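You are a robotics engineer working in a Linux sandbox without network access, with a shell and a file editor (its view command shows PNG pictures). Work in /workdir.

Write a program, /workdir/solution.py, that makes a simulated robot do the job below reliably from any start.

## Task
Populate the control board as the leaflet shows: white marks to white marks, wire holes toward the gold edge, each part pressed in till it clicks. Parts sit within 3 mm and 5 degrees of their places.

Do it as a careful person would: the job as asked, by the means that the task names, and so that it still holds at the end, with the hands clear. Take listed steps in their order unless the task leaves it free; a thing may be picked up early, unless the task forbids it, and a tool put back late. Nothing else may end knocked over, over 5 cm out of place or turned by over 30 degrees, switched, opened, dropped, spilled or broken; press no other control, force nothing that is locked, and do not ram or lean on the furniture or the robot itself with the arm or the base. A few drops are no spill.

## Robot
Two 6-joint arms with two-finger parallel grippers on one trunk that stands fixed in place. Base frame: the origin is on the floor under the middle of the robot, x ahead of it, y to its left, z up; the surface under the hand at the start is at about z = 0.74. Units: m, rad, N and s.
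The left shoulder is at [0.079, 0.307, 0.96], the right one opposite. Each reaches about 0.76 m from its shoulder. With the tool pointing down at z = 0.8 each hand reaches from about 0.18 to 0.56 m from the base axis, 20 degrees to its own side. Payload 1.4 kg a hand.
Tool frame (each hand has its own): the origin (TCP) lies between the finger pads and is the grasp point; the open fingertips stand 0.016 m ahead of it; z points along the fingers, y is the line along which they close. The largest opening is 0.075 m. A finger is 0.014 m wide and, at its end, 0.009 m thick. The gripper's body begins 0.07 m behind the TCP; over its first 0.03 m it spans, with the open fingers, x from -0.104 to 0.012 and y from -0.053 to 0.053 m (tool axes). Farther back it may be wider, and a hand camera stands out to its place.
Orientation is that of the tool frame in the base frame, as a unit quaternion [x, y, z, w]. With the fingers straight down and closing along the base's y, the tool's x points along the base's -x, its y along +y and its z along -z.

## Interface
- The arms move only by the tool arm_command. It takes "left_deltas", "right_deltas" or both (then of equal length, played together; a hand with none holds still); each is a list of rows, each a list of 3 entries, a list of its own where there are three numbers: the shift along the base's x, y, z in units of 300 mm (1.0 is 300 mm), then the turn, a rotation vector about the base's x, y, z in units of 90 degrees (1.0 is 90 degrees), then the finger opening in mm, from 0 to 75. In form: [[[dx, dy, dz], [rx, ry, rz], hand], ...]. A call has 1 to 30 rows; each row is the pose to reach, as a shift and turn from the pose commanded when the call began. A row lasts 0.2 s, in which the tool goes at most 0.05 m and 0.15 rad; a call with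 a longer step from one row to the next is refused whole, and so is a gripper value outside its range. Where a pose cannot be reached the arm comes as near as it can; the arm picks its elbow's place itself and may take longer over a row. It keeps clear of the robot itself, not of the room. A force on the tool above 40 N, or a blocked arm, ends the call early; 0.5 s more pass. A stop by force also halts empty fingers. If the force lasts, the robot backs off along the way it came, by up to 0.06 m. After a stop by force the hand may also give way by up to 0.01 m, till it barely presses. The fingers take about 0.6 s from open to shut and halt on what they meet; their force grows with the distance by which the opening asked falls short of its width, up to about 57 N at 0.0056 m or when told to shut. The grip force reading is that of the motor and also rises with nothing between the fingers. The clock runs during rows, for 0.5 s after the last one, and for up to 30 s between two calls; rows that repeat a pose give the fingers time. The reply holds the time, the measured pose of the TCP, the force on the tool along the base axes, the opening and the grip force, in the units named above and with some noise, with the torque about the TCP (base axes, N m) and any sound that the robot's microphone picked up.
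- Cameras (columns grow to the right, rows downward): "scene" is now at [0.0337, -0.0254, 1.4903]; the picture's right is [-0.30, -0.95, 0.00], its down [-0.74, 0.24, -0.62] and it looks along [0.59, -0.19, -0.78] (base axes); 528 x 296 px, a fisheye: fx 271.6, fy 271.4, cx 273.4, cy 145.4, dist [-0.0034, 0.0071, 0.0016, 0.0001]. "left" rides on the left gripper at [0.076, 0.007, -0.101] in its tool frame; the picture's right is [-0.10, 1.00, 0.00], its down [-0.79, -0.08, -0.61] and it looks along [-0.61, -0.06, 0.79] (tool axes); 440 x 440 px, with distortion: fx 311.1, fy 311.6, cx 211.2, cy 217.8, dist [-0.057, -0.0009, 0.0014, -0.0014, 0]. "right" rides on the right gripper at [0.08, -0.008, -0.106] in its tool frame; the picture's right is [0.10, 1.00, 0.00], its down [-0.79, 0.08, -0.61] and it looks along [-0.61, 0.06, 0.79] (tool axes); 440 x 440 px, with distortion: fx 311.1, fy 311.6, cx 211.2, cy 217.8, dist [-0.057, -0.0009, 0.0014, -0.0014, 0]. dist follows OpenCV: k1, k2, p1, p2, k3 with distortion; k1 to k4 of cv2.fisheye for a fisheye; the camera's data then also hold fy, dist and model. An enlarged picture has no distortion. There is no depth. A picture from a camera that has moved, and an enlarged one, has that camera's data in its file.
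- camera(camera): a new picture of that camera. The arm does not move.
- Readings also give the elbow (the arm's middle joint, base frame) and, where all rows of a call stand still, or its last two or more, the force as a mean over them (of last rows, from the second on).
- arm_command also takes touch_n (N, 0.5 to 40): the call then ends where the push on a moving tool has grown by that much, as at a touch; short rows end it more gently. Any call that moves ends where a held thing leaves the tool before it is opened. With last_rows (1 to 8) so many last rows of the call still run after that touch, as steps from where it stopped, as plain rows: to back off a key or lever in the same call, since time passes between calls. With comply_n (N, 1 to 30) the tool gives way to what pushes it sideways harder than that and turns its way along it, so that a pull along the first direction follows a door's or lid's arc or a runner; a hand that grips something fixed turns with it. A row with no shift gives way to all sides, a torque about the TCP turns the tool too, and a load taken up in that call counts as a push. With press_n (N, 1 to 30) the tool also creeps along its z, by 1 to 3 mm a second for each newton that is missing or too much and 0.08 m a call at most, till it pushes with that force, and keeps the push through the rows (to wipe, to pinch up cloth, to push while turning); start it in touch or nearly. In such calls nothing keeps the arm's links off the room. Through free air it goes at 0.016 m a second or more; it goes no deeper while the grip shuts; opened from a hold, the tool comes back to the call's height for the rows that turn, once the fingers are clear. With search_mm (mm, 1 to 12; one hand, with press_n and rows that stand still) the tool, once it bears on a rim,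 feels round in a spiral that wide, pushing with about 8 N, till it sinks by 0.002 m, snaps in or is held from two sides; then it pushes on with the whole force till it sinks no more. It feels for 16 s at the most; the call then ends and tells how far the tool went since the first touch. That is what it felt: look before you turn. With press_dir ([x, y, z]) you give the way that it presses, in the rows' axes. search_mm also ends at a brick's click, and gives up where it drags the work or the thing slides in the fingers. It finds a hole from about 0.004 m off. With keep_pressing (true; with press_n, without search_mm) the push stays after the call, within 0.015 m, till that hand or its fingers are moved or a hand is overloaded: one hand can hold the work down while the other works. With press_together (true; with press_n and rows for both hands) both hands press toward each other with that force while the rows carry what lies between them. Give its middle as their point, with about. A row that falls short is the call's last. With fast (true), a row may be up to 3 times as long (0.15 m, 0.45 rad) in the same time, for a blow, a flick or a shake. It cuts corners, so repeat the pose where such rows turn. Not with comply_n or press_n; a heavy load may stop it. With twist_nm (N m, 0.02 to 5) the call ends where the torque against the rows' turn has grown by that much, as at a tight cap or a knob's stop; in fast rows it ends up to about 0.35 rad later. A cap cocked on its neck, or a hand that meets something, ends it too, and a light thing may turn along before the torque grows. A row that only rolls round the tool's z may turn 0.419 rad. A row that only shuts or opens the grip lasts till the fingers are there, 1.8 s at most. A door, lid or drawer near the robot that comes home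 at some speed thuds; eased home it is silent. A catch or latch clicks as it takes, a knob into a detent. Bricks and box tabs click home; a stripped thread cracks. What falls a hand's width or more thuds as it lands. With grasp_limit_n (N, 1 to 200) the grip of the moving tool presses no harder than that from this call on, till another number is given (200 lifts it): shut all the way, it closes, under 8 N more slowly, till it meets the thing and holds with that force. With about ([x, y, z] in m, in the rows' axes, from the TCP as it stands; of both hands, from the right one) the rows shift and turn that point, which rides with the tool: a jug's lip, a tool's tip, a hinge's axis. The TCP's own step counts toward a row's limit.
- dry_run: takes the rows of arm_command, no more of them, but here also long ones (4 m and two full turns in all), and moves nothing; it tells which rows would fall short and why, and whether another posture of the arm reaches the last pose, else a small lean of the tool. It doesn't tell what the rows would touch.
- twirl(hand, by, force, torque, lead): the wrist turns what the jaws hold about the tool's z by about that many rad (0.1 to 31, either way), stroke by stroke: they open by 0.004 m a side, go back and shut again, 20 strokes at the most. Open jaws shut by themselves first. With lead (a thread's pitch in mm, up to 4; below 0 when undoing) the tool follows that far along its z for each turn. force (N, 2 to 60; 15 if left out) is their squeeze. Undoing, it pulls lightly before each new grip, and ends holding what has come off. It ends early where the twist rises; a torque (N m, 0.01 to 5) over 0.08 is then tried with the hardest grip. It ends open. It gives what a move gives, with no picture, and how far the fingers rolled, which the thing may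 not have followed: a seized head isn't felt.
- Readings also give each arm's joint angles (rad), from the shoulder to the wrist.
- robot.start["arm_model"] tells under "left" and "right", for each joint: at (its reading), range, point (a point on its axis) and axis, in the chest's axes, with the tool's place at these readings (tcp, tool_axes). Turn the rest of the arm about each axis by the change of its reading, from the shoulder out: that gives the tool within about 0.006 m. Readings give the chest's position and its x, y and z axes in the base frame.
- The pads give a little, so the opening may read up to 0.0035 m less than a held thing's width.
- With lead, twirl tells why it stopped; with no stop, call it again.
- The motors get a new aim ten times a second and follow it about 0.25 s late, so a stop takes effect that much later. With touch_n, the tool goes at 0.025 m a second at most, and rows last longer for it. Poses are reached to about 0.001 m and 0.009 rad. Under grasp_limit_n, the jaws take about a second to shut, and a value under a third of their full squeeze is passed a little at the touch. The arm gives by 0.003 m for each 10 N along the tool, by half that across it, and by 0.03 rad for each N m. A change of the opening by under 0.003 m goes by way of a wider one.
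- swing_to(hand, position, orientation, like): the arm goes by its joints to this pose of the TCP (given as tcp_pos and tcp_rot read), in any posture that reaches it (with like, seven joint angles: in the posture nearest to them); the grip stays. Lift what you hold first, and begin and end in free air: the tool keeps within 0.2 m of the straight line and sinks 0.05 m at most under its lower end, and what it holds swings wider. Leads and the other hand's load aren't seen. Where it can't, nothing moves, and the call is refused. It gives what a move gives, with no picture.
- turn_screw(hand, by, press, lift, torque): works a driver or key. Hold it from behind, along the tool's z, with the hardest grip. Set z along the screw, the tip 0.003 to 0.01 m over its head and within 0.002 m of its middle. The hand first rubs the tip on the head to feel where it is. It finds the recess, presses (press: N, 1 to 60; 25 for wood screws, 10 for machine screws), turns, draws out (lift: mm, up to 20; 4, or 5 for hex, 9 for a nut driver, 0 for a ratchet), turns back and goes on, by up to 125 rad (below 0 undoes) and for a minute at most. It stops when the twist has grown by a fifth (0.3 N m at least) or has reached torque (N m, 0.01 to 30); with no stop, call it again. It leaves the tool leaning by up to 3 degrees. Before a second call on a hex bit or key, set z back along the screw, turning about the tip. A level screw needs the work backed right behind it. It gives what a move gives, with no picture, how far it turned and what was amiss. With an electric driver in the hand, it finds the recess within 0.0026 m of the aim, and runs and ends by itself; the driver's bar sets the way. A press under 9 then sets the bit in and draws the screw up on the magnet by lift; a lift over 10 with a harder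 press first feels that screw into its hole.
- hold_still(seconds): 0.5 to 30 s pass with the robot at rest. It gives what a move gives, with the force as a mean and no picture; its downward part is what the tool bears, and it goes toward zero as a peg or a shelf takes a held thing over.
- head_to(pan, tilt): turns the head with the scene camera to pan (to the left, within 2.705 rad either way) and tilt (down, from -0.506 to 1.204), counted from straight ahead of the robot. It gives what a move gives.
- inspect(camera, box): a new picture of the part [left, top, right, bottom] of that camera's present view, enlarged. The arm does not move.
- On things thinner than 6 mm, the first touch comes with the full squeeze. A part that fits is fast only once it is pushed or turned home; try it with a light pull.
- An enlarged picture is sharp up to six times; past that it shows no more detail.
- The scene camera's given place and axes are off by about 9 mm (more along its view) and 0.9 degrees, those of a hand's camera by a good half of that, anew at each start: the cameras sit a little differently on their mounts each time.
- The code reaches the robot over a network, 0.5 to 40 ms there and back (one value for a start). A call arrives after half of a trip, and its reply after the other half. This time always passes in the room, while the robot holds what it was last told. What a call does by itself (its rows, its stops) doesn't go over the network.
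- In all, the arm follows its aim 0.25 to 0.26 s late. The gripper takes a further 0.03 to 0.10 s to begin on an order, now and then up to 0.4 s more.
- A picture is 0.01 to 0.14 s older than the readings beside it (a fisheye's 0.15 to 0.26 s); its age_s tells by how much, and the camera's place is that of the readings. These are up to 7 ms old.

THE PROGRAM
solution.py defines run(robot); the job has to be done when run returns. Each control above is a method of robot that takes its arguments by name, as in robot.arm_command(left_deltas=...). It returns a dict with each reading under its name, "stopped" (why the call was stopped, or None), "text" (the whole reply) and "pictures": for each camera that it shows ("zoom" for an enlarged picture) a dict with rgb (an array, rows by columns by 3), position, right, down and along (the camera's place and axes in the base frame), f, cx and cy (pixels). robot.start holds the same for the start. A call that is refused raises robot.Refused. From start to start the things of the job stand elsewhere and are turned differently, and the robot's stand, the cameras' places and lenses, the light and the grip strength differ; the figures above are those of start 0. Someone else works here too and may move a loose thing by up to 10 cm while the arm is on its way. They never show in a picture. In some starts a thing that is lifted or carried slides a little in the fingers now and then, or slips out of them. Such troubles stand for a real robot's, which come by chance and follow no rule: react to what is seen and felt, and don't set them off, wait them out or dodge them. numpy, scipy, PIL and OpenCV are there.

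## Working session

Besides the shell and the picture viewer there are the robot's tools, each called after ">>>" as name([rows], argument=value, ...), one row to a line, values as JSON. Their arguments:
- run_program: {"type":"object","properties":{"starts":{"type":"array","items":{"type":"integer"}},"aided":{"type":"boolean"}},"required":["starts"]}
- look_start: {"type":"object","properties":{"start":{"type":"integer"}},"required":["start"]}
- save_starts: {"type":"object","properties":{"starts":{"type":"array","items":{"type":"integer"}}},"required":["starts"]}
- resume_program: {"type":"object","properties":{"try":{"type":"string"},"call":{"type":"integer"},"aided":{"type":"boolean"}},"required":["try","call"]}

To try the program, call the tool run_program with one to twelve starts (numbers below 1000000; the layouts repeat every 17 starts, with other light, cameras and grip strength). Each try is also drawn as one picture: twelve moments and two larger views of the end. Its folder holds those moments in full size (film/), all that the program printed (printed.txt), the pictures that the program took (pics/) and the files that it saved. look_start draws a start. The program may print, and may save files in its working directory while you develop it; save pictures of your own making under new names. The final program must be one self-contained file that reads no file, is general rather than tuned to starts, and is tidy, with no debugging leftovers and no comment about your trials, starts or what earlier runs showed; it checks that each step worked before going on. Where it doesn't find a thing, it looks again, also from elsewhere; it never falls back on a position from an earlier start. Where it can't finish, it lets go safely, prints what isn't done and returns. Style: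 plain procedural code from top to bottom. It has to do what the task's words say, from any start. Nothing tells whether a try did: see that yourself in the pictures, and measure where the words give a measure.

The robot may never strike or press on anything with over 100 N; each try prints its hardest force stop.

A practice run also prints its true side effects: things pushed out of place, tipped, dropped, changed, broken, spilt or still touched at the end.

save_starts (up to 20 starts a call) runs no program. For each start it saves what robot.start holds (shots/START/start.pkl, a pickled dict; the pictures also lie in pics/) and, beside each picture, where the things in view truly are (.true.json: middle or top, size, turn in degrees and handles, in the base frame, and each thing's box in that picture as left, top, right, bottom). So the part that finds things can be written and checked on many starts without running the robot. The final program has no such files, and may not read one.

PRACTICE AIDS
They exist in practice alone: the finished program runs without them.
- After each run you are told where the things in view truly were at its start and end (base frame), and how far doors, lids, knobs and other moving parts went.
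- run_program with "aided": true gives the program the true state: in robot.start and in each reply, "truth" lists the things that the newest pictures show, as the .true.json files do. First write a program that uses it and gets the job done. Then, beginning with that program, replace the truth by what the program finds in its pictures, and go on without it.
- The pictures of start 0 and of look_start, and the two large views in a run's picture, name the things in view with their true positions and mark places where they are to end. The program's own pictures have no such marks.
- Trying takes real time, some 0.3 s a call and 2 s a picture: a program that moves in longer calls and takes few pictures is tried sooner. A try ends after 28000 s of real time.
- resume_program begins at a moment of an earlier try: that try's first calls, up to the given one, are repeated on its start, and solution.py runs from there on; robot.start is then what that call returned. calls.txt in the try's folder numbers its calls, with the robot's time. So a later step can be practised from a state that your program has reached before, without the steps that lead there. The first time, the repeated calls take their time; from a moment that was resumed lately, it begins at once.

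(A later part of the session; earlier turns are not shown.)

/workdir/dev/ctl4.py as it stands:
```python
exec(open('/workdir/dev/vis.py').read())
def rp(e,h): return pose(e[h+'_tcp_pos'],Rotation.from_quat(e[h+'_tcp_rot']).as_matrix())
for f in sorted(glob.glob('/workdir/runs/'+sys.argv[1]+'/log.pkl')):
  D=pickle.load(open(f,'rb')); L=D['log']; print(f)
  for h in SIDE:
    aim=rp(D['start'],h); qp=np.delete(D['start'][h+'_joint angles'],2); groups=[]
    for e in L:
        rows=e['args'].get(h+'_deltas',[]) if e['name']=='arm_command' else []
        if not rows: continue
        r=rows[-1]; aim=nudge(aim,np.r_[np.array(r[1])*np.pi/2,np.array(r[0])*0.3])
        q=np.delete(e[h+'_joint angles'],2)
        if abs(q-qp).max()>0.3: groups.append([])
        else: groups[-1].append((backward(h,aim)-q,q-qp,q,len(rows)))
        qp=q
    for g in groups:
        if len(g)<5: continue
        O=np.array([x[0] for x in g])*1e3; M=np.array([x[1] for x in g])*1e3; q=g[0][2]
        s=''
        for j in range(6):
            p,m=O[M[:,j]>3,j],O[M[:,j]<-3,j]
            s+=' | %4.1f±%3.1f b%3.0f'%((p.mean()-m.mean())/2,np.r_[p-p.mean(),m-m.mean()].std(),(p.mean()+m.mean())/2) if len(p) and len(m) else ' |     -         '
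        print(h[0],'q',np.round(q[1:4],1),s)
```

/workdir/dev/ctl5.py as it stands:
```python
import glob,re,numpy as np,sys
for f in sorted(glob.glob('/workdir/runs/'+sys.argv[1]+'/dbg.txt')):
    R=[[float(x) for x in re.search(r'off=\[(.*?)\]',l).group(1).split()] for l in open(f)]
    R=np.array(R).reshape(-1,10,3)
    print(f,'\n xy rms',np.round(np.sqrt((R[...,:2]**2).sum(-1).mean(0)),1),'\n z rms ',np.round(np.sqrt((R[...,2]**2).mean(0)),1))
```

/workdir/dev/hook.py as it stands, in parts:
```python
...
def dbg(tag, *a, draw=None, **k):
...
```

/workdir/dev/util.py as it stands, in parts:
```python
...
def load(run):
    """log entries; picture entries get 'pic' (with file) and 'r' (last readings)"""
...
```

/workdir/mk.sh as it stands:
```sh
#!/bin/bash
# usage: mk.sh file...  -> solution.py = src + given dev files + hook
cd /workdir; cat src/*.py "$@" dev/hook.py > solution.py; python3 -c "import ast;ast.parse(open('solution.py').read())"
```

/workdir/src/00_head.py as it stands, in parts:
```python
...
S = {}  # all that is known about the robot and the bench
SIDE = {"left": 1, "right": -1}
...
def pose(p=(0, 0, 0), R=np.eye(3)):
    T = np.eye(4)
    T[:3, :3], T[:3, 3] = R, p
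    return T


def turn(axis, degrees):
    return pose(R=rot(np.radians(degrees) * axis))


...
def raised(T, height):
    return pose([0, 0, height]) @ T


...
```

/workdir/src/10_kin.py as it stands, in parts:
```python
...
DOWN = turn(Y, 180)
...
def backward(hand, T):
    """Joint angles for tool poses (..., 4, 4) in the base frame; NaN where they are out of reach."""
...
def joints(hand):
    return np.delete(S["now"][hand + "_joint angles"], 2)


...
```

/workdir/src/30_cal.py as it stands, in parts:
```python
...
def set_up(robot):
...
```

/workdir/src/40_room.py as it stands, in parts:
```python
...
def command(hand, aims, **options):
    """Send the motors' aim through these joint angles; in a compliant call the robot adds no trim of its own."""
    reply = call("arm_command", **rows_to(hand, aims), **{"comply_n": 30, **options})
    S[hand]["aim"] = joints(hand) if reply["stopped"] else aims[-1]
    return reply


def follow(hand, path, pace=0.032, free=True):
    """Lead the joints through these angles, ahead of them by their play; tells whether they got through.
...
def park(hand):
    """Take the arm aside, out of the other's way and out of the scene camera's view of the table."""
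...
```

```bash
cd /workdir && cat runs/018_*/printed.txt; python3 dev/ctl5.py '018_*'; head -40 runs/018_start23/dbg.txt; python3 dev/ctl4.py '018_*'
```

```text
/workdir/runs/018_start1/dbg.txt 
 xy rms [1.9 1.2 1.  0.8 0.9 1.3 1.2 1.2 1.6 1.2] 
 z rms  [1.4 1.1 1.  0.8 1.  1.  1.3 1.3 1.2 1.6]
/workdir/runs/018_start23/dbg.txt 
 xy rms [1.2 1.4 1.5 1.  1.3 1.7 1.5 1.6 1.6 1.1] 
 z rms  [1.2 1.3 1.6 0.8 0.9 0.9 1.  0.6 1.2 1.1]
3 travel left off=[-1.  -1.8  0.9] rot=[-13.  10.  -6.] dq=[ -1.   4.  -7.  12. -15.  -6.] t=12.90
4   settle left off=[-0.5  0.1 -0.6] rot=[3. 4. 6.] dq=[1. 3. 0. 1. 3. 7.] t=14.00
5   settle left off=[0.5 0.2 0.4] rot=[ 2. -7.  2.] dq=[ 1. -6.  3. -4.  3.  3.] t=15.10
6   settle left off=[-0.1  0.3 -0.3] rot=[ 3. -1. -0.] dq=[ 1. -1.  2. -2.  3.  1.] t=16.20
7   shift  left off=[ 0.2  0.6 -0.7] rot=[-2.  5.  4.] dq=[-5.  7. -3.  1. -3. -0.] t=17.40
8   shift  left off=[-0.4 -0.3  0.4] rot=[ 3. -3. -4.] dq=[ 4. -5.  3. -1.  3. -0.] t=18.50
9   shift  left off=[ 0.  -0.3 -0.7] rot=[-3.  3. -2.] dq=[-1.  5. -1. -1. -4. -2.] t=19.60
10   down   left off=[-0.6  0.3 -0. ] rot=[4. 3. 2.] dq=[ 1.  1. -0.  3.  3.  3.] t=20.90
11   up5    left off=[1.3 0.1 0.4] rot=[-3. -3. -4.] dq=[-3.  1. -3. -1. -4. -6.] t=22.10
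12   up30   left off=[ 0.3 -0.6  0.2] rot=[ 2. -5.  1.] dq=[ 4. -4.  2. -3.  3.  5.] t=23.60
13 travel left off=[-1.3  0.2 -0.9] rot=[ 3.  1. -5.] dq=[-1. -1.  5. -4.  4. -5.] t=27.90
14   settle left off=[-0.2  0.   0.2] rot=[-1.  2.  3.] dq=[-1. -0. -0.  2.  0.  2.] t=29.00
15   settle left off=[ 0.9  0.8 -0.4] rot=[-4. -2. -1.] dq=[-1.  7. -6.  2. -3. -3.] t=30.20
16   settle left off=[ 0.8 -0.3  0.4] rot=[-0. -2.  3.] dq=[ 1. -1. -0. -0. -3.  4.] t=31.30
17   shift  left off=[-1.6 -1.7  0. ] rot=[-6.  4. -1.] dq=[-0. -1.  5.  3. -1. -2.] t=32.40
18   shift  left off=[ 1.3  1.2 -0.5] rot=[ 2. -2.  1.] dq=[-0.  4. -5. -2. -1.  1.] t=33.50
19   shift  left off=[ 0.4 -0.5  0.7] rot=[ 3. -3.  1.] dq=[ 2. -6.  3. -2. -1.  3.] t=34.60
20   down   left off=[-0.9 -0.4  0.1] rot=[-5.  4.  2.] dq=[-2.  3. -1.  5. -1.  0.] t=36.00
21   up5    left off=[ 1.8  1.6 -0.1] rot=[ 9. -7. -2.] dq=[ 2. -2. -3. -6.  1.  0.] t=37.10
22   up30   left off=[-0.8 -1.   0.1] rot=[ 0. -1.  0.] dq=[-0. -5.  7. -2. -1.  0.] t=38.60
23 travel left off=[-0.7 -0.2 -0.3] rot=[4. 8. 2.] dq=[ 2.  5. -5.  7.  3.  4.] t=45.00
24   settle left off=[0.2 1.4 0.1] rot=[ 3. -3.  5.] dq=[-3. -2.  2. -4.  3.  2.] t=46.10
25   settle left off=[ 0.3 -1.1  0.1] rot=[-3.  1. -4.] dq=[ 2.  1. -2.  1. -3. -2.] t=47.20
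26   settle left off=[-0.9  0.2 -1.6] rot=[-2.  7.  2.] dq=[-2.  5.  0.  1. -3. -0.] t=48.30
27   shift  left off=[ 1.5 -0.1  1.6] rot=[ 6. -5.  0.] dq=[ 3. -1. -5.  1.  6.  3.] t=49.50
28   shift  left off=[-1.   0.6  0.1] rot=[-1. -1. -2.] dq=[-2. -4.  5. -1. -1. -4.] t=50.60
29   shift  left off=[-0.1 -1.3 -1.2] rot=[-1.  7.  4.] dq=[ 3.  8. -5.  3. -1.  7.] t=51.70
30   down   left off=[ 0.1 -0.1  1. ] rot=[-1. -1. -2.] dq=[ 0. -3. -1.  3. -1. -2.] t=53.00
31   up5    left off=[ 0.8  0.4 -0.8] rot=[-1. -2.  2.] dq=[-2.  3. -0. -5. -1. -0.] t=54.10
32   up30   left off=[ 0.7 -0.3  0.8] rot=[-1. -7.  2.] dq=[ 0. -4.  2. -5. -1.  2.] t=55.70
33 travel left off=[-1.8 -0.2 -1.2] rot=[-5.  5.  6.] dq=[-0.  1. -0.  8. -5.  7.] t=59.00
34   settle left off=[-0.8  0.5 -2.3] rot=[-4.  6. -6.] dq=[-2. -1.  9. -7. -5. -9.] t=60.10
35   settle left off=[ 2.7 -0.4  4.7] rot=[  5. -10.   1.] dq=[  2.  -1. -14.   8.   7.   3.] t=61.30
36   settle left off=[-0.7  1.   0. ] rot=[ 7. -1. -1.] dq=[-0. -3.  9. -7.  7. -2.] t=62.40
37   shift  left off=[0.7 0.6 1.1] rot=[-2. -2.  2.] dq=[-2. -0. -5.  3. -1.  0.] t=63.50
38   shift  left off=[ 0.6 -1.2  1.9] rot=[-2. -6. -2.] dq=[ 2. -5.  1. -2. -1.  0.] t=64.60
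39   shift  left off=[-0.8  1.3 -1.8] rot=[-1.  2.  5.] dq=[-3.  3.  2. -2. -1.  2.] t=65.80
40   down   left off=[-0.5 -0.1 -1. ] rot=[-0.  7.  2.] dq=[ 0.  6. -7. 10. -1.  3.] t=67.10
41   up5    left off=[-1.5 -0.6 -2.6] rot=[ 3.  6. -3.] dq=[ 2.  2.  7. -4.  2. -2.] t=68.20
42   up30   left off=[ 2.1 -0.1  1.8] rot=[ 1. -6.  3.] dq=[  0.   3. -12.   4.   2.   3.] t=69.70
/workdir/runs/018_start1/log.pkl
l q [0.4 1.9 0.7]  |  1.5±0.5 b -1 | 12.0±2.6 b -5 |  5.3±4.0 b  4 |  4.3±3.6 b -6 |  2.8±3.2 b  0 |  3.0±0.6 b -0
l q [0.8 1.1 1.2]  |  2.6±0.7 b -0 | 11.9±2.7 b -4 |  7.1±5.1 b  5 |  4.4±4.8 b -3 |  2.5±1.4 b -1 |  3.5±1.4 b  2
l q [0.2 2.2 0.9]  |     -          |  7.3±2.8 b -2 |  4.7±2.3 b  3 |  3.8±2.9 b -6 |     -          |     -         
l q [0.9 1.1 1.1]  |  1.8±0.5 b  2 | 15.5±2.3 b -5 |  5.6±3.1 b  6 |  3.3±2.8 b -4 |     -          |  2.7±2.1 b  0
l q [0.5 1.7 0.6]  |     -          | 12.3±1.1 b -4 |  6.5±1.9 b  5 |  4.0±3.3 b -5 |  2.1±1.0 b -2 |  2.6±3.4 b  0
r q [0.4 1.7 0.8]  |  2.0±1.3 b -1 | 10.9±2.4 b  3 |  4.4±3.4 b -9 |  2.0±2.7 b  4 |     -          |  3.5±0.3 b -0
r q [0.1 2.2 0.7]  |  1.3±1.0 b  2 |  7.9±1.2 b  5 |  6.3±2.3 b -7 |  4.5±3.2 b  3 |  1.0±1.4 b -2 |  3.0±0.9 b  2
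r q [0.4 1.8 1. ]  |  2.1±2.4 b  4 | 10.5±2.6 b -1 |  6.5±2.8 b -4 |  3.5±3.7 b  1 |  2.6±1.8 b -2 |  4.1±0.2 b  3
r q [0.6 1.9 1. ]  |     -          |  8.1±7.4 b  0 |  4.2±5.2 b -4 |  5.7±5.2 b -3 |     -          |  4.8±1.6 b  5
r q [0.8 1.2 1.1]  |  1.8±0.4 b  1 | 13.9±3.4 b  1 |  4.2±5.4 b -6 |  0.9±4.7 b  2 |  1.5±0.0 b -0 |  2.7±1.3 b -0
/workdir/runs/018_start23/log.pkl
l q [-0.   2.3  0.8]  |  1.1±1.1 b  4 |  6.5±2.9 b -1 |  5.8±1.1 b -1 |  4.9±1.7 b -0 |  1.2±2.5 b  1 |  2.5±2.2 b  4
l q [0.4 2.  1.1]  |  1.7±0.2 b  2 |  8.7±2.4 b -6 |  6.4±2.7 b  2 |  6.5±1.3 b  1 |     -          |  2.6±0.9 b  5
l q [0.3 2.  0.8]  |  1.8±1.6 b  3 |  6.9±7.4 b -2 |  5.3±2.4 b -0 |  4.4±3.1 b -2 |  0.9±1.0 b -1 |  1.9±1.8 b  3
l q [0.8 1.5 0.8]  |  1.8±0.9 b  2 | 14.5±4.2 b -3 |  3.3±3.6 b  1 |  1.9±3.2 b  0 |  3.8±1.3 b -0 |  2.1±1.0 b  3
l q [0.  2.3 0.7]  |  1.1±3.7 b  3 |  6.8±3.8 b -3 |  5.5±2.3 b -1 |  4.4±2.5 b  2 |  2.3±0.4 b -1 |  3.0±2.2 b  4
r q [0.6 1.6 1. ]  |  1.3±1.5 b -1 | 12.8±2.7 b -3 |  4.2±4.9 b  1 |  1.3±3.3 b -5 |  4.9±2.0 b  1 |  4.5±1.9 b -1
r q [0.6 1.6 0.8]  |  2.2±0.0 b -1 | 13.0±2.3 b  1 |  5.8±3.1 b -7 |  3.1±3.8 b  4 |  2.5±0.2 b  0 |  3.1±1.1 b -1
r q [0.6 1.6 0.9]  |  2.5±1.8 b -1 | 12.7±0.8 b -2 |  6.6±2.4 b -4 |  3.8±2.3 b  3 |  1.0±0.6 b  0 |  3.2±1.5 b -2
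r q [0.7 1.3 1.1]  |  2.0±0.7 b -1 | 13.4±3.2 b -2 |  2.0±2.1 b -6 |  2.7±2.8 b  2 |     -          |  2.9±1.8 b -1
r q [-0.2  2.5  0.8]  |  2.0±1.9 b -2 |  3.1±2.3 b  1 |  5.6±2.5 b -3 |  5.1±1.5 b  2 |  1.7±0.9 b -1 |  3.6±4.2 b -3
```

```bash
cd /workdir && cat > dev/exp7.py <<'E'

def run(robot):
    set_up(robot)
    for hand in SIDE: park(hand)
    hand = "right"
    T = pose([0.38, -0.08, 0.86]) @ turn(Z, 20) @ DOWN
    follow(hand, [backward(hand, raised(T, 0.03)), backward(hand, T)])
    q0 = joints(hand)
    def go(tag, d, rows=1):
        a = S[hand]["aim"]
        command(hand, [a + np.array(d) / 1000 * (i + 1) / rows for i in range(rows)])
        dbg(tag, d=d, q=np.round((joints(hand) - q0) * 1e3).astype(int), o=np.round((S[hand]["aim"] - joints(hand)) * 1e3).astype(int))
    for i in range(8): go("tiny", [0, 0, 0, 0.05 * (-1) ** i, 0, 0])
    for j, step in ((3, 2.5), (2, 3.5), (1, 5), (0, 2)):
        for s in (1, -1):
            for i in range(9): go("j%d" % j, (np.eye(6)[j] * s * step).tolist())
E
./mk.sh dev/exp7.py
```

```text
(no output)
```

>>> run_program(starts=[23])

```text
start 23: the program ran to its end; ended at 71 s after 83 calls; force stops 0; side effects: none; picture: runs/019_start23/film.png
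truly, at the start (base frame, m): long chip middle [0.429, 0.459, 0.745], turned -145.0 degrees; short chip middle [0.261, 0.429, 0.745], turned -34.0 degrees; round blue capacitor middle [0.38, -0.11, 0.767], turned -144.0 degrees; round blue capacitor middle [0.38, -0.16, 0.767], turned -144.0 degrees; round blue capacitor middle [0.38, -0.21, 0.767], turned -144.0 degrees; black plug-in relay middle [0.244, 0.322, 0.755], turned -75.0 degrees; orange plug-in relay middle [0.537, 0.508, 0.755], turned 77.0 degrees; orange plug-in relay middle [0.639, 0.35, 0.755], turned -122.0 degrees; black plug-in relay middle [0.545, 0.228, 0.755], turned 7.0 degrees; red plug-in fuse middle [0.223, -0.067, 0.743], turned -164.0 degrees; yellow plug-in fuse middle [0.205, 0.006, 0.743], turned 100.0 degrees; purple plug-in fuse middle [0.247, -0.202, 0.743], turned -61.0 degrees; green terminal plug middle [0.536, -0.001, 0.751], turned -86.0 degrees; grey terminal plug middle [0.218, -0.245, 0.751], turned -81.0 degrees; white spacer middle [0.392, -0.065, 0.754], turned -77.0 degrees; white spacer middle [0.421, -0.25, 0.754], turned 81.0 degrees
truly, at the end (base frame, m): long chip middle [0.429, 0.459, 0.745], turned -145.0 degrees; short chip middle [0.261, 0.429, 0.745], turned -34.0 degrees; round blue capacitor middle [0.38, -0.11, 0.767], turned -144.0 degrees; round blue capacitor middle [0.38, -0.16, 0.767], turned -144.0 degrees; round blue capacitor middle [0.38, -0.21, 0.767], turned -144.0 degrees; black plug-in relay middle [0.244, 0.322, 0.755], turned -75.0 degrees; orange plug-in relay middle [0.537, 0.508, 0.755], turned 77.0 degrees; orange plug-in relay middle [0.639, 0.35, 0.755], turned -122.0 degrees; black plug-in relay middle [0.545, 0.228, 0.755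], turned 7.0 degrees; red plug-in fuse middle [0.223, -0.067, 0.743], turned -164.0 degrees; yellow plug-in fuse middle [0.205, 0.006, 0.743], turned 100.0 degrees; purple plug-in fuse middle [0.247, -0.202, 0.743], turned -61.0 degrees; green terminal plug middle [0.536, -0.001, 0.751], turned -86.0 degrees; grey terminal plug middle [0.218, -0.245, 0.751], turned -81.0 degrees; white spacer middle [0.392, -0.065, 0.754], turned -77.0 degrees; display module middle [0.478, 0.359, 0.745], turned -102.0 degrees
```

```bash
cd /workdir && cat runs/019_*/printed.txt; sed -e 's/d=\[[^]]*\]//' runs/019_start23/dbg.txt
```

```text
4 tiny  q=[ 2  0  5 -2  0  0] o=[ 1 13  1 -2 -2  4]
5 tiny  q=[ 2  0  5 -2  0  0] o=[ 1 13  1 -2 -2  4]
6 tiny  q=[ 2  0  5 -2  0  0] o=[ 1 13  1 -2 -2  4]
7 tiny  q=[ 2  0  5 -2  0  0] o=[ 1 13  1 -2 -2  4]
8 tiny  q=[ 2  0  7 -2  0  0] o=[ 1 13 -1 -2 -2  4]
9 tiny  q=[ 2  0  7 -2  0  0] o=[ 1 13 -1 -2 -2  4]
10 tiny  q=[ 2  0  7 -2  0  0] o=[ 1 13 -1 -2 -2  4]
11 tiny  q=[ 2  0  7 -2  0  0] o=[ 1 13 -1 -2 -2  4]
12 j3  q=[ 2  0  7 -2  0  0] o=[ 1 13 -1  1 -2  4]
13 j3  q=[ 2  0  7 -2  0 -2] o=[ 1 13 -1  3 -2  6]
14 j3  q=[ 2  0  7 -2  0 -2] o=[ 1 13 -1  6 -2  6]
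15 j3  q=[ 2  0 12 -2  0  0] o=[ 1 13 -6  8 -2  4]
16 j3  q=[ 2  0 12  0  0 -2] o=[ 1 13 -6  9 -2  6]
17 j3  q=[ 2  0 14 -2  0 -2] o=[ 1 13 -8 13 -2  6]
18 j3  q=[ 2  0 14  0  0 -2] o=[ 1 13 -8 14 -2  6]
19 j3  q=[ 2  3 10 17  0 -2] o=[ 1 10 -4 -1 -2  6]
20 j3  q=[ 2  3 10 17  0 -2] o=[ 1 10 -4  2 -2  6]
21 j3  q=[ 2  3 10 17  0 -2] o=[ 1 10 -4 -1 -2  6]
22 j3  q=[ 2  3 10 14  0 -2] o=[ 1 10 -4  0 -2  6]
23 j3  q=[ 2  3 10 14  0 -2] o=[ 1 10 -4 -3 -2  6]
24 j3  q=[ 0  5  9 10  0 -2] o=[ 3  8 -3 -1 -2  6]
25 j3  q=[ 0  5  9 12  0 -2] o=[ 3  8 -3 -6 -2  6]
26 j3  q=[ 2  5  9 12  0 -2] o=[ 1  8 -3 -8 -2  6]
27 j3  q=[2 5 9 3 2 0] o=[ 1  8 -3 -2 -4  4]
28 j3  q=[2 5 9 3 2 0] o=[ 1  8 -3 -4 -4  4]
29 j3  q=[2 5 9 3 2 0] o=[ 1  8 -3 -7 -4  4]
30 j2  q=[2 5 9 0 2 0] o=[ 1  8  1 -4 -4  4]
31 j2  q=[ 2  5 17 -7  2  0] o=[ 1  8 -4  3 -4  4]
32 j2  q=[ 2  5 15 -2  2  0] o=[ 1  8  2 -2 -4  4]
33 j2  q=[ 2  5 17 -4  2  0] o=[ 1  8  4  0 -4  4]
34 j2  q=[ 2  5 24 -6  2  0] o=[ 1  8  0  2 -4  4]
35 j2  q=[ 2  5 26 -7  2  0] o=[ 1  8  2  3 -4  4]
36 j2  q=[ 2  5 26 -6  2  0] o=[ 1  8  5  2 -4  4]
37 j2  q=[ 2  5 36 -7  2  0] o=[ 1  8 -1  3 -4  4]
38 j2  q=[ 2  5 36 -6  2  0] o=[ 1  8  2  2 -4  4]
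39 j2  q=[ 2  5 35 -4  2  0] o=[ 1  8  0  0 -4  4]
40 j2  q=[ 2  5 36 -7  2  0] o=[ 1  8 -5  3 -4  4]
41 j2  q=[ 2  5 35 -7  2  0] o=[ 1  8 -7  3 -4  4]
42 j2  q=[ 2  5 28 -4  2  0] o=[ 1  8 -4  0 -4  4]
43 j2  q=[ 2  5 28 -6  2  0] o=[ 1  8 -7  2 -4  4]
44 j2  q=[ 2  7 15 -4  2  0] o=[ 1  6  2  0 -4  4]
45 j2  q=[ 2  7 15 -2  2  0] o=[ 1  6 -2 -2 -4  4]
46 j2  q=[ 2  7 14 -4  2  0] o=[ 1  6 -4  0 -4  4]
47 j2  q=[ 0  7  9 -4  2  0] o=[ 3  6 -3  0 -4  4]
48 j1  q=[ 2  7  9 -6  2  0] o=[ 1 11 -3  2 -4  4]
49 j1  q=[ 2  8  9 -6  2  0] o=[ 1 15 -3  2 -4  4]
50 j1  q=[  2   8  14 -11   2   0] o=[ 1 20 -8  7 -4  4]
51 j1  q=[ 2 21 12 -6  2  0] o=[ 1 12 -6  2 -4  4]
52 j1  q=[ 2 21 14 -9  0  0] o=[ 1 17 -8  5 -2  4]
53 j1  q=[ 4 35  7 -2  2  0] o=[-1  8 -1 -2 -4  4]
54 j1  q=[ 2 36 10 -4  0  0] o=[ 1 12 -4  0 -2  4]
55 j1  q=[ 2 35 10 -7  0  0] o=[ 1 18 -4  3 -2  4]
56 j1  q=[ 2 52  5  1  2  0] o=[ 1  6  1 -5 -4  4]
57 j1  q=[ 2 50  5  0  0  0] o=[ 1  3  1 -4 -2  4]
58 j1  q=[ 4 50  5 -2  3  0] o=[-1 -2  1 -2 -5  4]
59 j1  q=[ 2 50  5 -4  2  0] o=[ 1 -7  1  0 -4  4]
60 j1  q=[ 2 50  5 -2  2  0] o=[  1 -12   1  -2  -4   4]
61 j1  q=[-2 43  9 -6  2  0] o=[  5 -10  -3   2  -4   4]
62 j1  q=[  0  38  12 -11   2   0] o=[  3 -10  -6   7  -4   4]
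63 j1  q=[ 2 36 12 -9  2  0] o=[  1 -13  -6   5  -4   4]
64 j1  q=[  0  26  10 -11   2   0] o=[ 3 -8 -4  7 -4  4]
65 j1  q=[ 2 28 10 -6  2  0] o=[  1 -15  -4   2  -4   4]
66 j0  q=[ 2 28 10 -6  2  0] o=[  3 -15  -4   2  -4   4]
67 j0  q=[ 4 28 10 -6  2  0] o=[  3 -15  -4   2  -4   4]
68 j0  q=[ 4 28 10 -6  2  0] o=[  5 -15  -4   2  -4   4]
69 j0  q=[ 4 28 10 -6  2  0] o=[  7 -15  -4   2  -4   4]
70 j0  q=[11 26 10 -7  3  1] o=[  2 -13  -4   3  -5   3]
71 j0  q=[12 26 10 -7  3  1] o=[  3 -13  -4   3  -5   3]
72 j0  q=[14 26 10 -7  3  1] o=[  3 -13  -4   3  -5   3]
73 j0  q=[16 26 10 -7  3  1] o=[  3 -13  -4   3  -5   3]
74 j0  q=[16 26 10 -7  3  1] o=[  5 -13  -4   3  -5   3]
75 j0  q=[16 26 10 -7  3  1] o=[  3 -13  -4   3  -5   3]
76 j0  q=[16 26 10 -7  3  1] o=[  1 -13  -4   3  -5   3]
77 j0  q=[12 26 10 -4  2  1] o=[  3 -13  -4   0  -4   3]
78 j0  q=[12 26 10 -6  3  1] o=[  1 -13  -4   2  -5   3]
79 j0  q=[12 24 10 -6  3  1] o=[ -1 -11  -4   2  -5   3]
80 j0  q=[11 26 10 -4  3  1] o=[ -2 -13  -4   0  -5   3]
81 j0  q=[11 26  9 -4  3  3] o=[ -4 -13  -3   0  -5   1]
82 j0  q=[ 7 24  9 -4  3  3] o=[ -2 -11  -3   0  -5   1]
83 j0  q=[ 7 26  9 -4  3  1] o=[ -4 -13  -3   0  -5   3]
```

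```bash
cd /workdir && python3 - <<'E'
import pickle,collections
c=collections.Counter()
for r in ('014_start7','014_start11'):
    L=pickle.load(open('runs/%s/log.pkl'%r,'rb'))['log']
    for e in L:
        if e['name']=='dry_run': c[e['text'][:600]]+=1; keys=list(e)
for k,v in c.most_common(12): print(v,k)
print(keys)
E
grep -n "=====" -A3 runs/014_start7/dbg.txt | head -30; cat runs/014_start11/dbg.txt | head -40
```

```text
51 every row is in reach
6 left hand would fall short: row 5, 6, 7 (row 5: joint 4 at its end (1 is at the shoulder); short by 0.054 m and 3.421 rad; another posture of the arm reaches the last pose)
4 left hand would fall short: row 5, 6, 7 (row 5: joint 4 at its end (1 is at the shoulder); short by 0.055 m and 3.456 rad; another posture of the arm reaches the last pose)
2 left hand would fall short: row 5, 6, 7 (row 5: joint 4 at its end (1 is at the shoulder); short by 0.056 m and 3.508 rad; another posture of the arm reaches the last pose)
2 left hand would fall short: row 5, 6, 7 (row 5: joint 4 at its end (1 is at the shoulder); short by 0.057 m and 3.578 rad; another posture of the arm reaches the last pose)
2 right hand would fall short: row 5, 6, 7 (row 5: joint 4 at its end (1 is at the shoulder); short by 0.127 m and 5.323 rad; no clear posture reaches the last pose from here; it does with the tool turned by [0.244, 0.07, 0.0] rad about the base axes)
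2 right hand would fall short: row 5, 6, 7 (row 5: joint 4 at its end (1 is at the shoulder); short by 0.117 m and 4.835 rad; no clear posture reaches the last pose from here; it does with the tool turned by [0.105, -0.175, 0.157] rad about the base axes)
2 right hand would fall short: row 5, 6, 7 (row 5: joint 6 at its end (1 is at the shoulder); short by 0.045 m and 2.391 rad; another posture of the arm reaches the last pose)
2 right hand would fall short: row 6, 7 (row 6: joint 6 at its end (1 is at the shoulder); short by 0.074 m and 3.089 rad; another posture of the arm reaches the last pose)
2 right hand would fall short: row 5, 6, 7 (row 5: joint 6 at its end (1 is at the shoulder); short by 0.047 m and 2.635 rad; another posture of the arm reaches the last pose)
2 right hand would fall short: row 5, 6, 7 (row 5: joint 6 at its end (1 is at the shoulder); short by 0.041 m and 2.147 rad; another posture of the arm reaches the last pose)
2 right hand would fall short: row 5, 6, 7 (row 5: joint 6 at its end (1 is at the shoulder); short by 0.042 m and 2.409 rad; another posture of the arm reaches the last pose)
['stopped', 'text', 'every row is in reach', 'truth', 'pics', 'name', 'args', 'real', 'n', 'tag', 'scene', 'arms']
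3:56 ===== long chip
4-57 choice left cost=1.58 tilt=-0.02 width=51.60
5-60 seen long chip score=0.90 shift=[ 0.4 -1.   0.3] yaw=-0.59
6-65 table left=1.45
--
44:153 ===== short chip
45:169 ===== capacitor
46-174 choice right cost=3.87 tilt=35.00 width=18.00
47-178 seen capacitor score=0.83 shift=[-1.6  1.5  0.4] yaw=0
48-183 down miss=[-0.5 -6.9 -2.1  2.1 -1.1  5.9]
--
72:232 ===== capacitor
73-241 choice right cost=3.87 tilt=35.00 width=18.00
74-244 seen capacitor score=0.71 shift=[-1.2 -1.8  0.4] yaw=0
75-247 down miss=[ 0.4 -2.5 -0.8  1.  -0.3  2.7]
--
96:291 ===== capacitor
97-294 choice right cost=2.09 tilt=35.00 width=18.00
98-297 seen capacitor score=0.83 shift=[-1.1  0.4  1.1] yaw=0
99-299 down miss=[ 5.9  4.  -3.   0.5 -0.2  1.3]
--
111:319 ===== black relay
112:319 ===== orange relay
113:319 ===== orange relay
114:319 ===== black relay
115:319 ===== red fuse
116:319 ===== yellow fuse
117:319 ===== purple fuse
118:319 ===== grey plug
119:319 ===== green plug
34 learnt left n=10 fit=[ -1.1   8.1   5.7  22.3 -20.2   1.7  -0.8  -0.1   0.6   4.8  -3.1  -0.5   4.4 -15.8   0.9  -0.5  -6.6  -3. ]
56 learnt right n=10 fit=[ 10.4  11.6   6.3  26.2  67.1  12.9   1.7  -6.2  -1.   -3.8   8.5   2.4   3.4 -12.7   9.7  -2.2  -6.9  -0.1]
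56 ===== long chip
57 choice left cost=1.71 tilt=10.00 width=15.80
60 seen long chip score=0.90 shift=[-0.3 -1.2  1. ] yaw=-0.53
63 table left=-0.50
64 down miss=[-0.4  3.8 -1.  -2.  -0.1 -1.4]
65 shut gap=14.90 width=15.80
68 board ok=True
69 grasp score=0.92 change=[ 7.6 14.6  3.2 -0.5 -0.1 -2. ]
75 settled off=1.62 miss=[ 1.8 -1.7  1.5  0.4 -1.6 -0.1]
76    truth long chip off_est=[-0.4  0.5 -2.4] off_goal=[ 0.  -1.   5.5] yaw=-90.00
78 lowered left=5.72 miss=[-1.7 -4.8  1.4  0.8 -0.9  5.7] sound=[]
79    truth long chip off_est=[-0.9 -0.1 -1.3] off_goal=[ 0.  -1.   4.5] yaw=-90.00
80 pressed force=8 miss=[ 0.3 -5.9  1.2  0.2 -0.9  5.1] felt=[-0.2  0.6  7.2] sound=[]
81 pressed force=15 miss=[ 9.3 -9.8 -0.8  0.7 -0.3  0.8] felt=[-2.7 -0.9 12.1] sound=[]
82 pressed force=25 miss=[ 18.2 -15.6  -2.9   0.5  -0.5  -0.1] felt=[-3.9 -1.8 20.7] sound=[]
85    truth long chip off_est=[ 0.  -0.   0.5] off_goal=[ 0.  -0.   0.5] yaw=-90.00
85 ===== short chip
86 choice left cost=0.57 tilt=10.00 width=15.80
89 seen short chip score=0.90 shift=[-0.4  1.8  1.3] yaw=1.17
91 table left=-0.76
92 down miss=[ 8.1 17.3 -1.2 -4.4  1.7 -4. ]
93 shut gap=14.80 width=15.80
95 layover cost=3.40 at=[ 80. 220. -16.] lean=0
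98 set down left=-0.67
101 choice left cost=0.38 tilt=0.00 width=15.80
104 seen short chip score=0.92 shift=[ 1.  -0.4  1.7] yaw=0.04
107 table left=-0.08
108 down miss=[-2.4 -9.  -0.4  3.5 -1.2 -5.8]
109 shut gap=14.90 width=15.80
111 layover cost=3.38 at=[ 80. 220. -16.] lean=0
114 set down left=1.53
117 choice left cost=0.38 tilt=0.00 width=15.80
120 seen short chip score=0.92 shift=[ 2.  -1.   1.6] yaw=0.07
126 table left=0.43
127 down miss=[ 3.5 10.7 -0.8 -5.1  1.8 -5. ]
128 shut gap=14.90 width=15.80
130 layover cost=3.38 at=[ 80. 220. -16.] lean=0
132 set down left=-1.14
```

```bash
cd /workdir; ls; wc -l src/*.py dev/*.py; cat mk.sh; cat src/00_head.py src/10_kin.py
```

```text
dev
mk.sh
pics
runs
shots
solution.py
src
start0
tmp
    64 src/00_head.py
    86 src/10_kin.py
   122 src/20_board.py
   138 src/22_solids.py
    80 src/24_shapes.py
    34 src/25_job.py
   114 src/26_find.py
   106 src/28_survey.py
   132 src/30_cal.py
   172 src/40_room.py
   167 src/50_plan.py
   138 src/60_pick.py
    42 src/70_seat.py
    65 src/80_run.py
    10 dev/an1.py
    10 dev/an2.py
    12 dev/an3.py
    81 dev/base0.py
    51 dev/cal1.py
    17 dev/cal2.py
    28 dev/cal3.py
    24 dev/cal4.py
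    17 dev/col1.py
    33 dev/col2.py
    18 dev/col3.py
    16 dev/ctl1.py
    16 dev/ctl2.py
    17 dev/ctl3.py
    22 dev/ctl4.py
     5 dev/ctl5.py
    32 dev/dim1.py
    21 dev/dim2.py
    12 dev/dim3.py
    37 dev/dim4.py
    31 dev/exp1.py
    24 dev/exp2.py
    55 dev/exp3.py
    50 dev/exp4.py
    27 dev/exp5.py
    22 dev/exp6.py
    16 dev/exp7.py
    45 dev/exp_common.py
    23 dev/fing1.py
    15 dev/fing2.py
    17 dev/fric1.py
    13 dev/fur1.py
    30 dev/fur2.py
    13 dev/fur3.py
    48 dev/hook.py
    25 dev/kin0.py
    14 dev/lg.py
    24 dev/loc1.py
    14 dev/loc2.py
    75 dev/map1.py
    14 dev/map2.py
    43 dev/map3.py
    17 dev/mont.py
    28 dev/plan1.py
    23 dev/plan2.py
    11 dev/plan3.py
    16 dev/plan4.py
    21 dev/plot.py
    12 dev/show.py
    19 dev/surv0.py
    23 dev/sv1.py
    21 dev/sv2.py
    27 dev/trunk.py
    17 dev/trunk2.py
    21 dev/trunk3.py
    13 dev/truths.py
    23 dev/util.py
    49 dev/vis.py
  2918 total
#!/bin/bash
# usage: mk.sh file...  -> solution.py = src + given dev files + hook
cd /workdir; cat src/*.py "$@" dev/hook.py > solution.py; python3 -c "import ast;ast.parse(open('solution.py').read())"
"""Populate the control board in the order of its leaflet.

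All places are given in the board's frame: the origin is the middle of the board's top face, z points up and
the gold edge lies toward -x. Lengths are in m, unless a table says mm.
"""
import functools
import itertools

import cv2
import numpy as np
from scipy.spatial import ConvexHull, cKDTree
from scipy.spatial.transform import Rotation

S = {}  # all that is known about the robot and the bench
SIDE = {"left": 1, "right": -1}
TABLE = -0.016
X, Y, Z = np.eye(3)


# ---------------------------------------------------------------- poses (4 x 4 matrices)

def rot(v):
    return cv2.Rodrigues(np.asarray(v, float))[0]


def rotvec(R):
    return Rotation.from_matrix(R).as_rotvec()


def pose(p=(0, 0, 0), R=np.eye(3)):
    T = np.eye(4)
    T[:3, :3], T[:3, 3] = R, p
    return T


def turn(axis, degrees):
    return pose(R=rot(np.radians(degrees) * axis))


def inv(T):
    return pose(-T[:3, :3].T @ T[:3, 3], T[:3, :3].T)


def apply(T, points):
    return np.asarray(points) @ T[:3, :3].T + T[:3, 3]


def nudge(T, d):
    """T turned about its own origin by d[:3] and shifted by d[3:]."""
    return pose(T[:3, 3] + d[3:], rot(d[:3]) @ T[:3, :3])


def gap(A, B):
    """The nudge that takes A to B."""
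    return np.r_[rotvec(B[:3, :3] @ A[:3, :3].T), B[:3, 3] - A[:3, 3]]


def raised(T, height):
    return pose([0, 0, height]) @ T


def norm(v):
    return np.linalg.norm(v, axis=-1)


# ---------------------------------------------------------------- the arms' geometry

LOW = np.array([-2.583, -1.536, 0.035, -1.536, 0.035, -2.059])
HIGH = np.array([3.019, 2.059, 3.054, 1.536, 3.107, 2.059])
DOWN = turn(Y, 180)
CHEST = 0.96 * Z


def forward(hand, q):
    """The tool's pose in the robot's base frame, and each joint's axis and a point on it."""
    s = SIDE[hand]
    links = [([0.06, 0.3 * s, 0.96], -s * Z, 0), ([0.02, 0, 0], Y, 0), ([0, 0, 0.264], Y, np.pi / 2),
             ([0.245, 0, 0.06], Y, np.pi / 2), ([0, 0, -0.074], s * X, np.pi / 2), ([0, 0, 0], s * Z, 0)]
    T, axes, points = np.eye(4), [], []
    for (offset, axis, zero), angle in zip(links, q):
        T = T @ pose(offset, rot(axis * (angle - zero)))
        axes.append(T[:3, :3] @ axis)
        points.append(T[:3, 3])
    return T @ DOWN @ pose([0.044, 0, 0.1663]), np.array(axes), np.array(points)


def backward(hand, T):
    """Joint angles for tool poses (..., 4, 4) in the base frame; NaN where they are out of reach."""
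    s = SIDE[hand]
    x, z = T[..., :3, 0], T[..., :3, 2]
    w = T[..., :3, 3] - 0.1663 * z - 0.044 * x - [0.06, 0.3 * s, 0.96]
    a = np.arctan2(w[..., 1], w[..., 0])
    out = np.stack([np.cos(a), np.sin(a), 0 * a], -1)
    side = np.stack([-np.sin(a), np.cos(a), 0 * a], -1)
    b = np.arctan2(-(z * out).sum(-1), -z[..., 2])
    c = np.arcsin(np.clip((z * side).sum(-1), -1, 1))
    ahead = out * np.cos(b)[..., None] - Z * np.sin(b)[..., None]
    d = np.arctan2((T[..., :3, 1] * ahead).sum(-1) * -1, -(x * ahead).sum(-1))
    r = np.hypot(w[..., 0], w[..., 1]) - 0.02 + 0.074 * np.sin(b)
    h = w[..., 2] + 0.074 * np.cos(b)
    upper, fore = 0.264, np.hypot(0.245, 0.06)
    k = (r * r + h * h - upper ** 2 - fore ** 2) / (2 * upper * fore)
    bend = np.arccos(np.where(np.abs(k) < 1, k, np.nan))
    shoulder = np.arctan2(r, h) - np.arctan2(fore * np.sin(bend), upper + fore * np.cos(bend))
    elbow = bend + np.arctan2(0.06, 0.245)
    return np.stack([-s * a, shoulder, elbow, np.pi + b - shoulder - elbow, np.pi / 2 + s * c, s * d], -1)


def sag(q):
    """How far the wrist's joints give under the gripper's weight."""
    return np.sin(q[..., 1:4].sum(-1, keepdims=True)) * [0, 0, 0, 0.017, 0, 0] + np.cos(q) * [0, 0, 0, 0, 0.008, 0]


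def tool_at(hand, q):
    """Where the tool truly is when the motors read q."""
    arm = S[hand]
    return arm["base"] @ forward(hand, q + arm["offsets"] + sag(q))[0]


def joints_for(hand, T):
    """What the motors read when the tool truly is at T."""
    arm = S[hand]
    q = backward(hand, inv(arm["base"]) @ T) - arm["offsets"]
    return q - sag(q - sag(q))


def as_read(hand, T):
    """The pose that the robot reads when the tool truly is at T."""
    return forward(hand, joints_for(hand, T))[0]


def room(hand, T):
    """How far (rad) the joints stay from their ends and the arm from its full stretch; below 0 out of reach."""
    q = joints_for(hand, T)
    ends = np.minimum(q - LOW, HIGH - q).min(-1)
    return np.nan_to_num(np.minimum(ends, np.minimum(q[..., 2] - 0.4, 2.85 - q[..., 2]) / 2), nan=-1)


def joints(hand):
    return np.delete(S["now"][hand + "_joint angles"], 2)


def tool(hand):
    return tool_at(hand, joints(hand))


def read_pose(hand):
    now = S["now"]
    return pose(now[hand + "_tcp_pos"], Rotation.from_quat(now[hand + "_tcp_rot"]).as_matrix())
```

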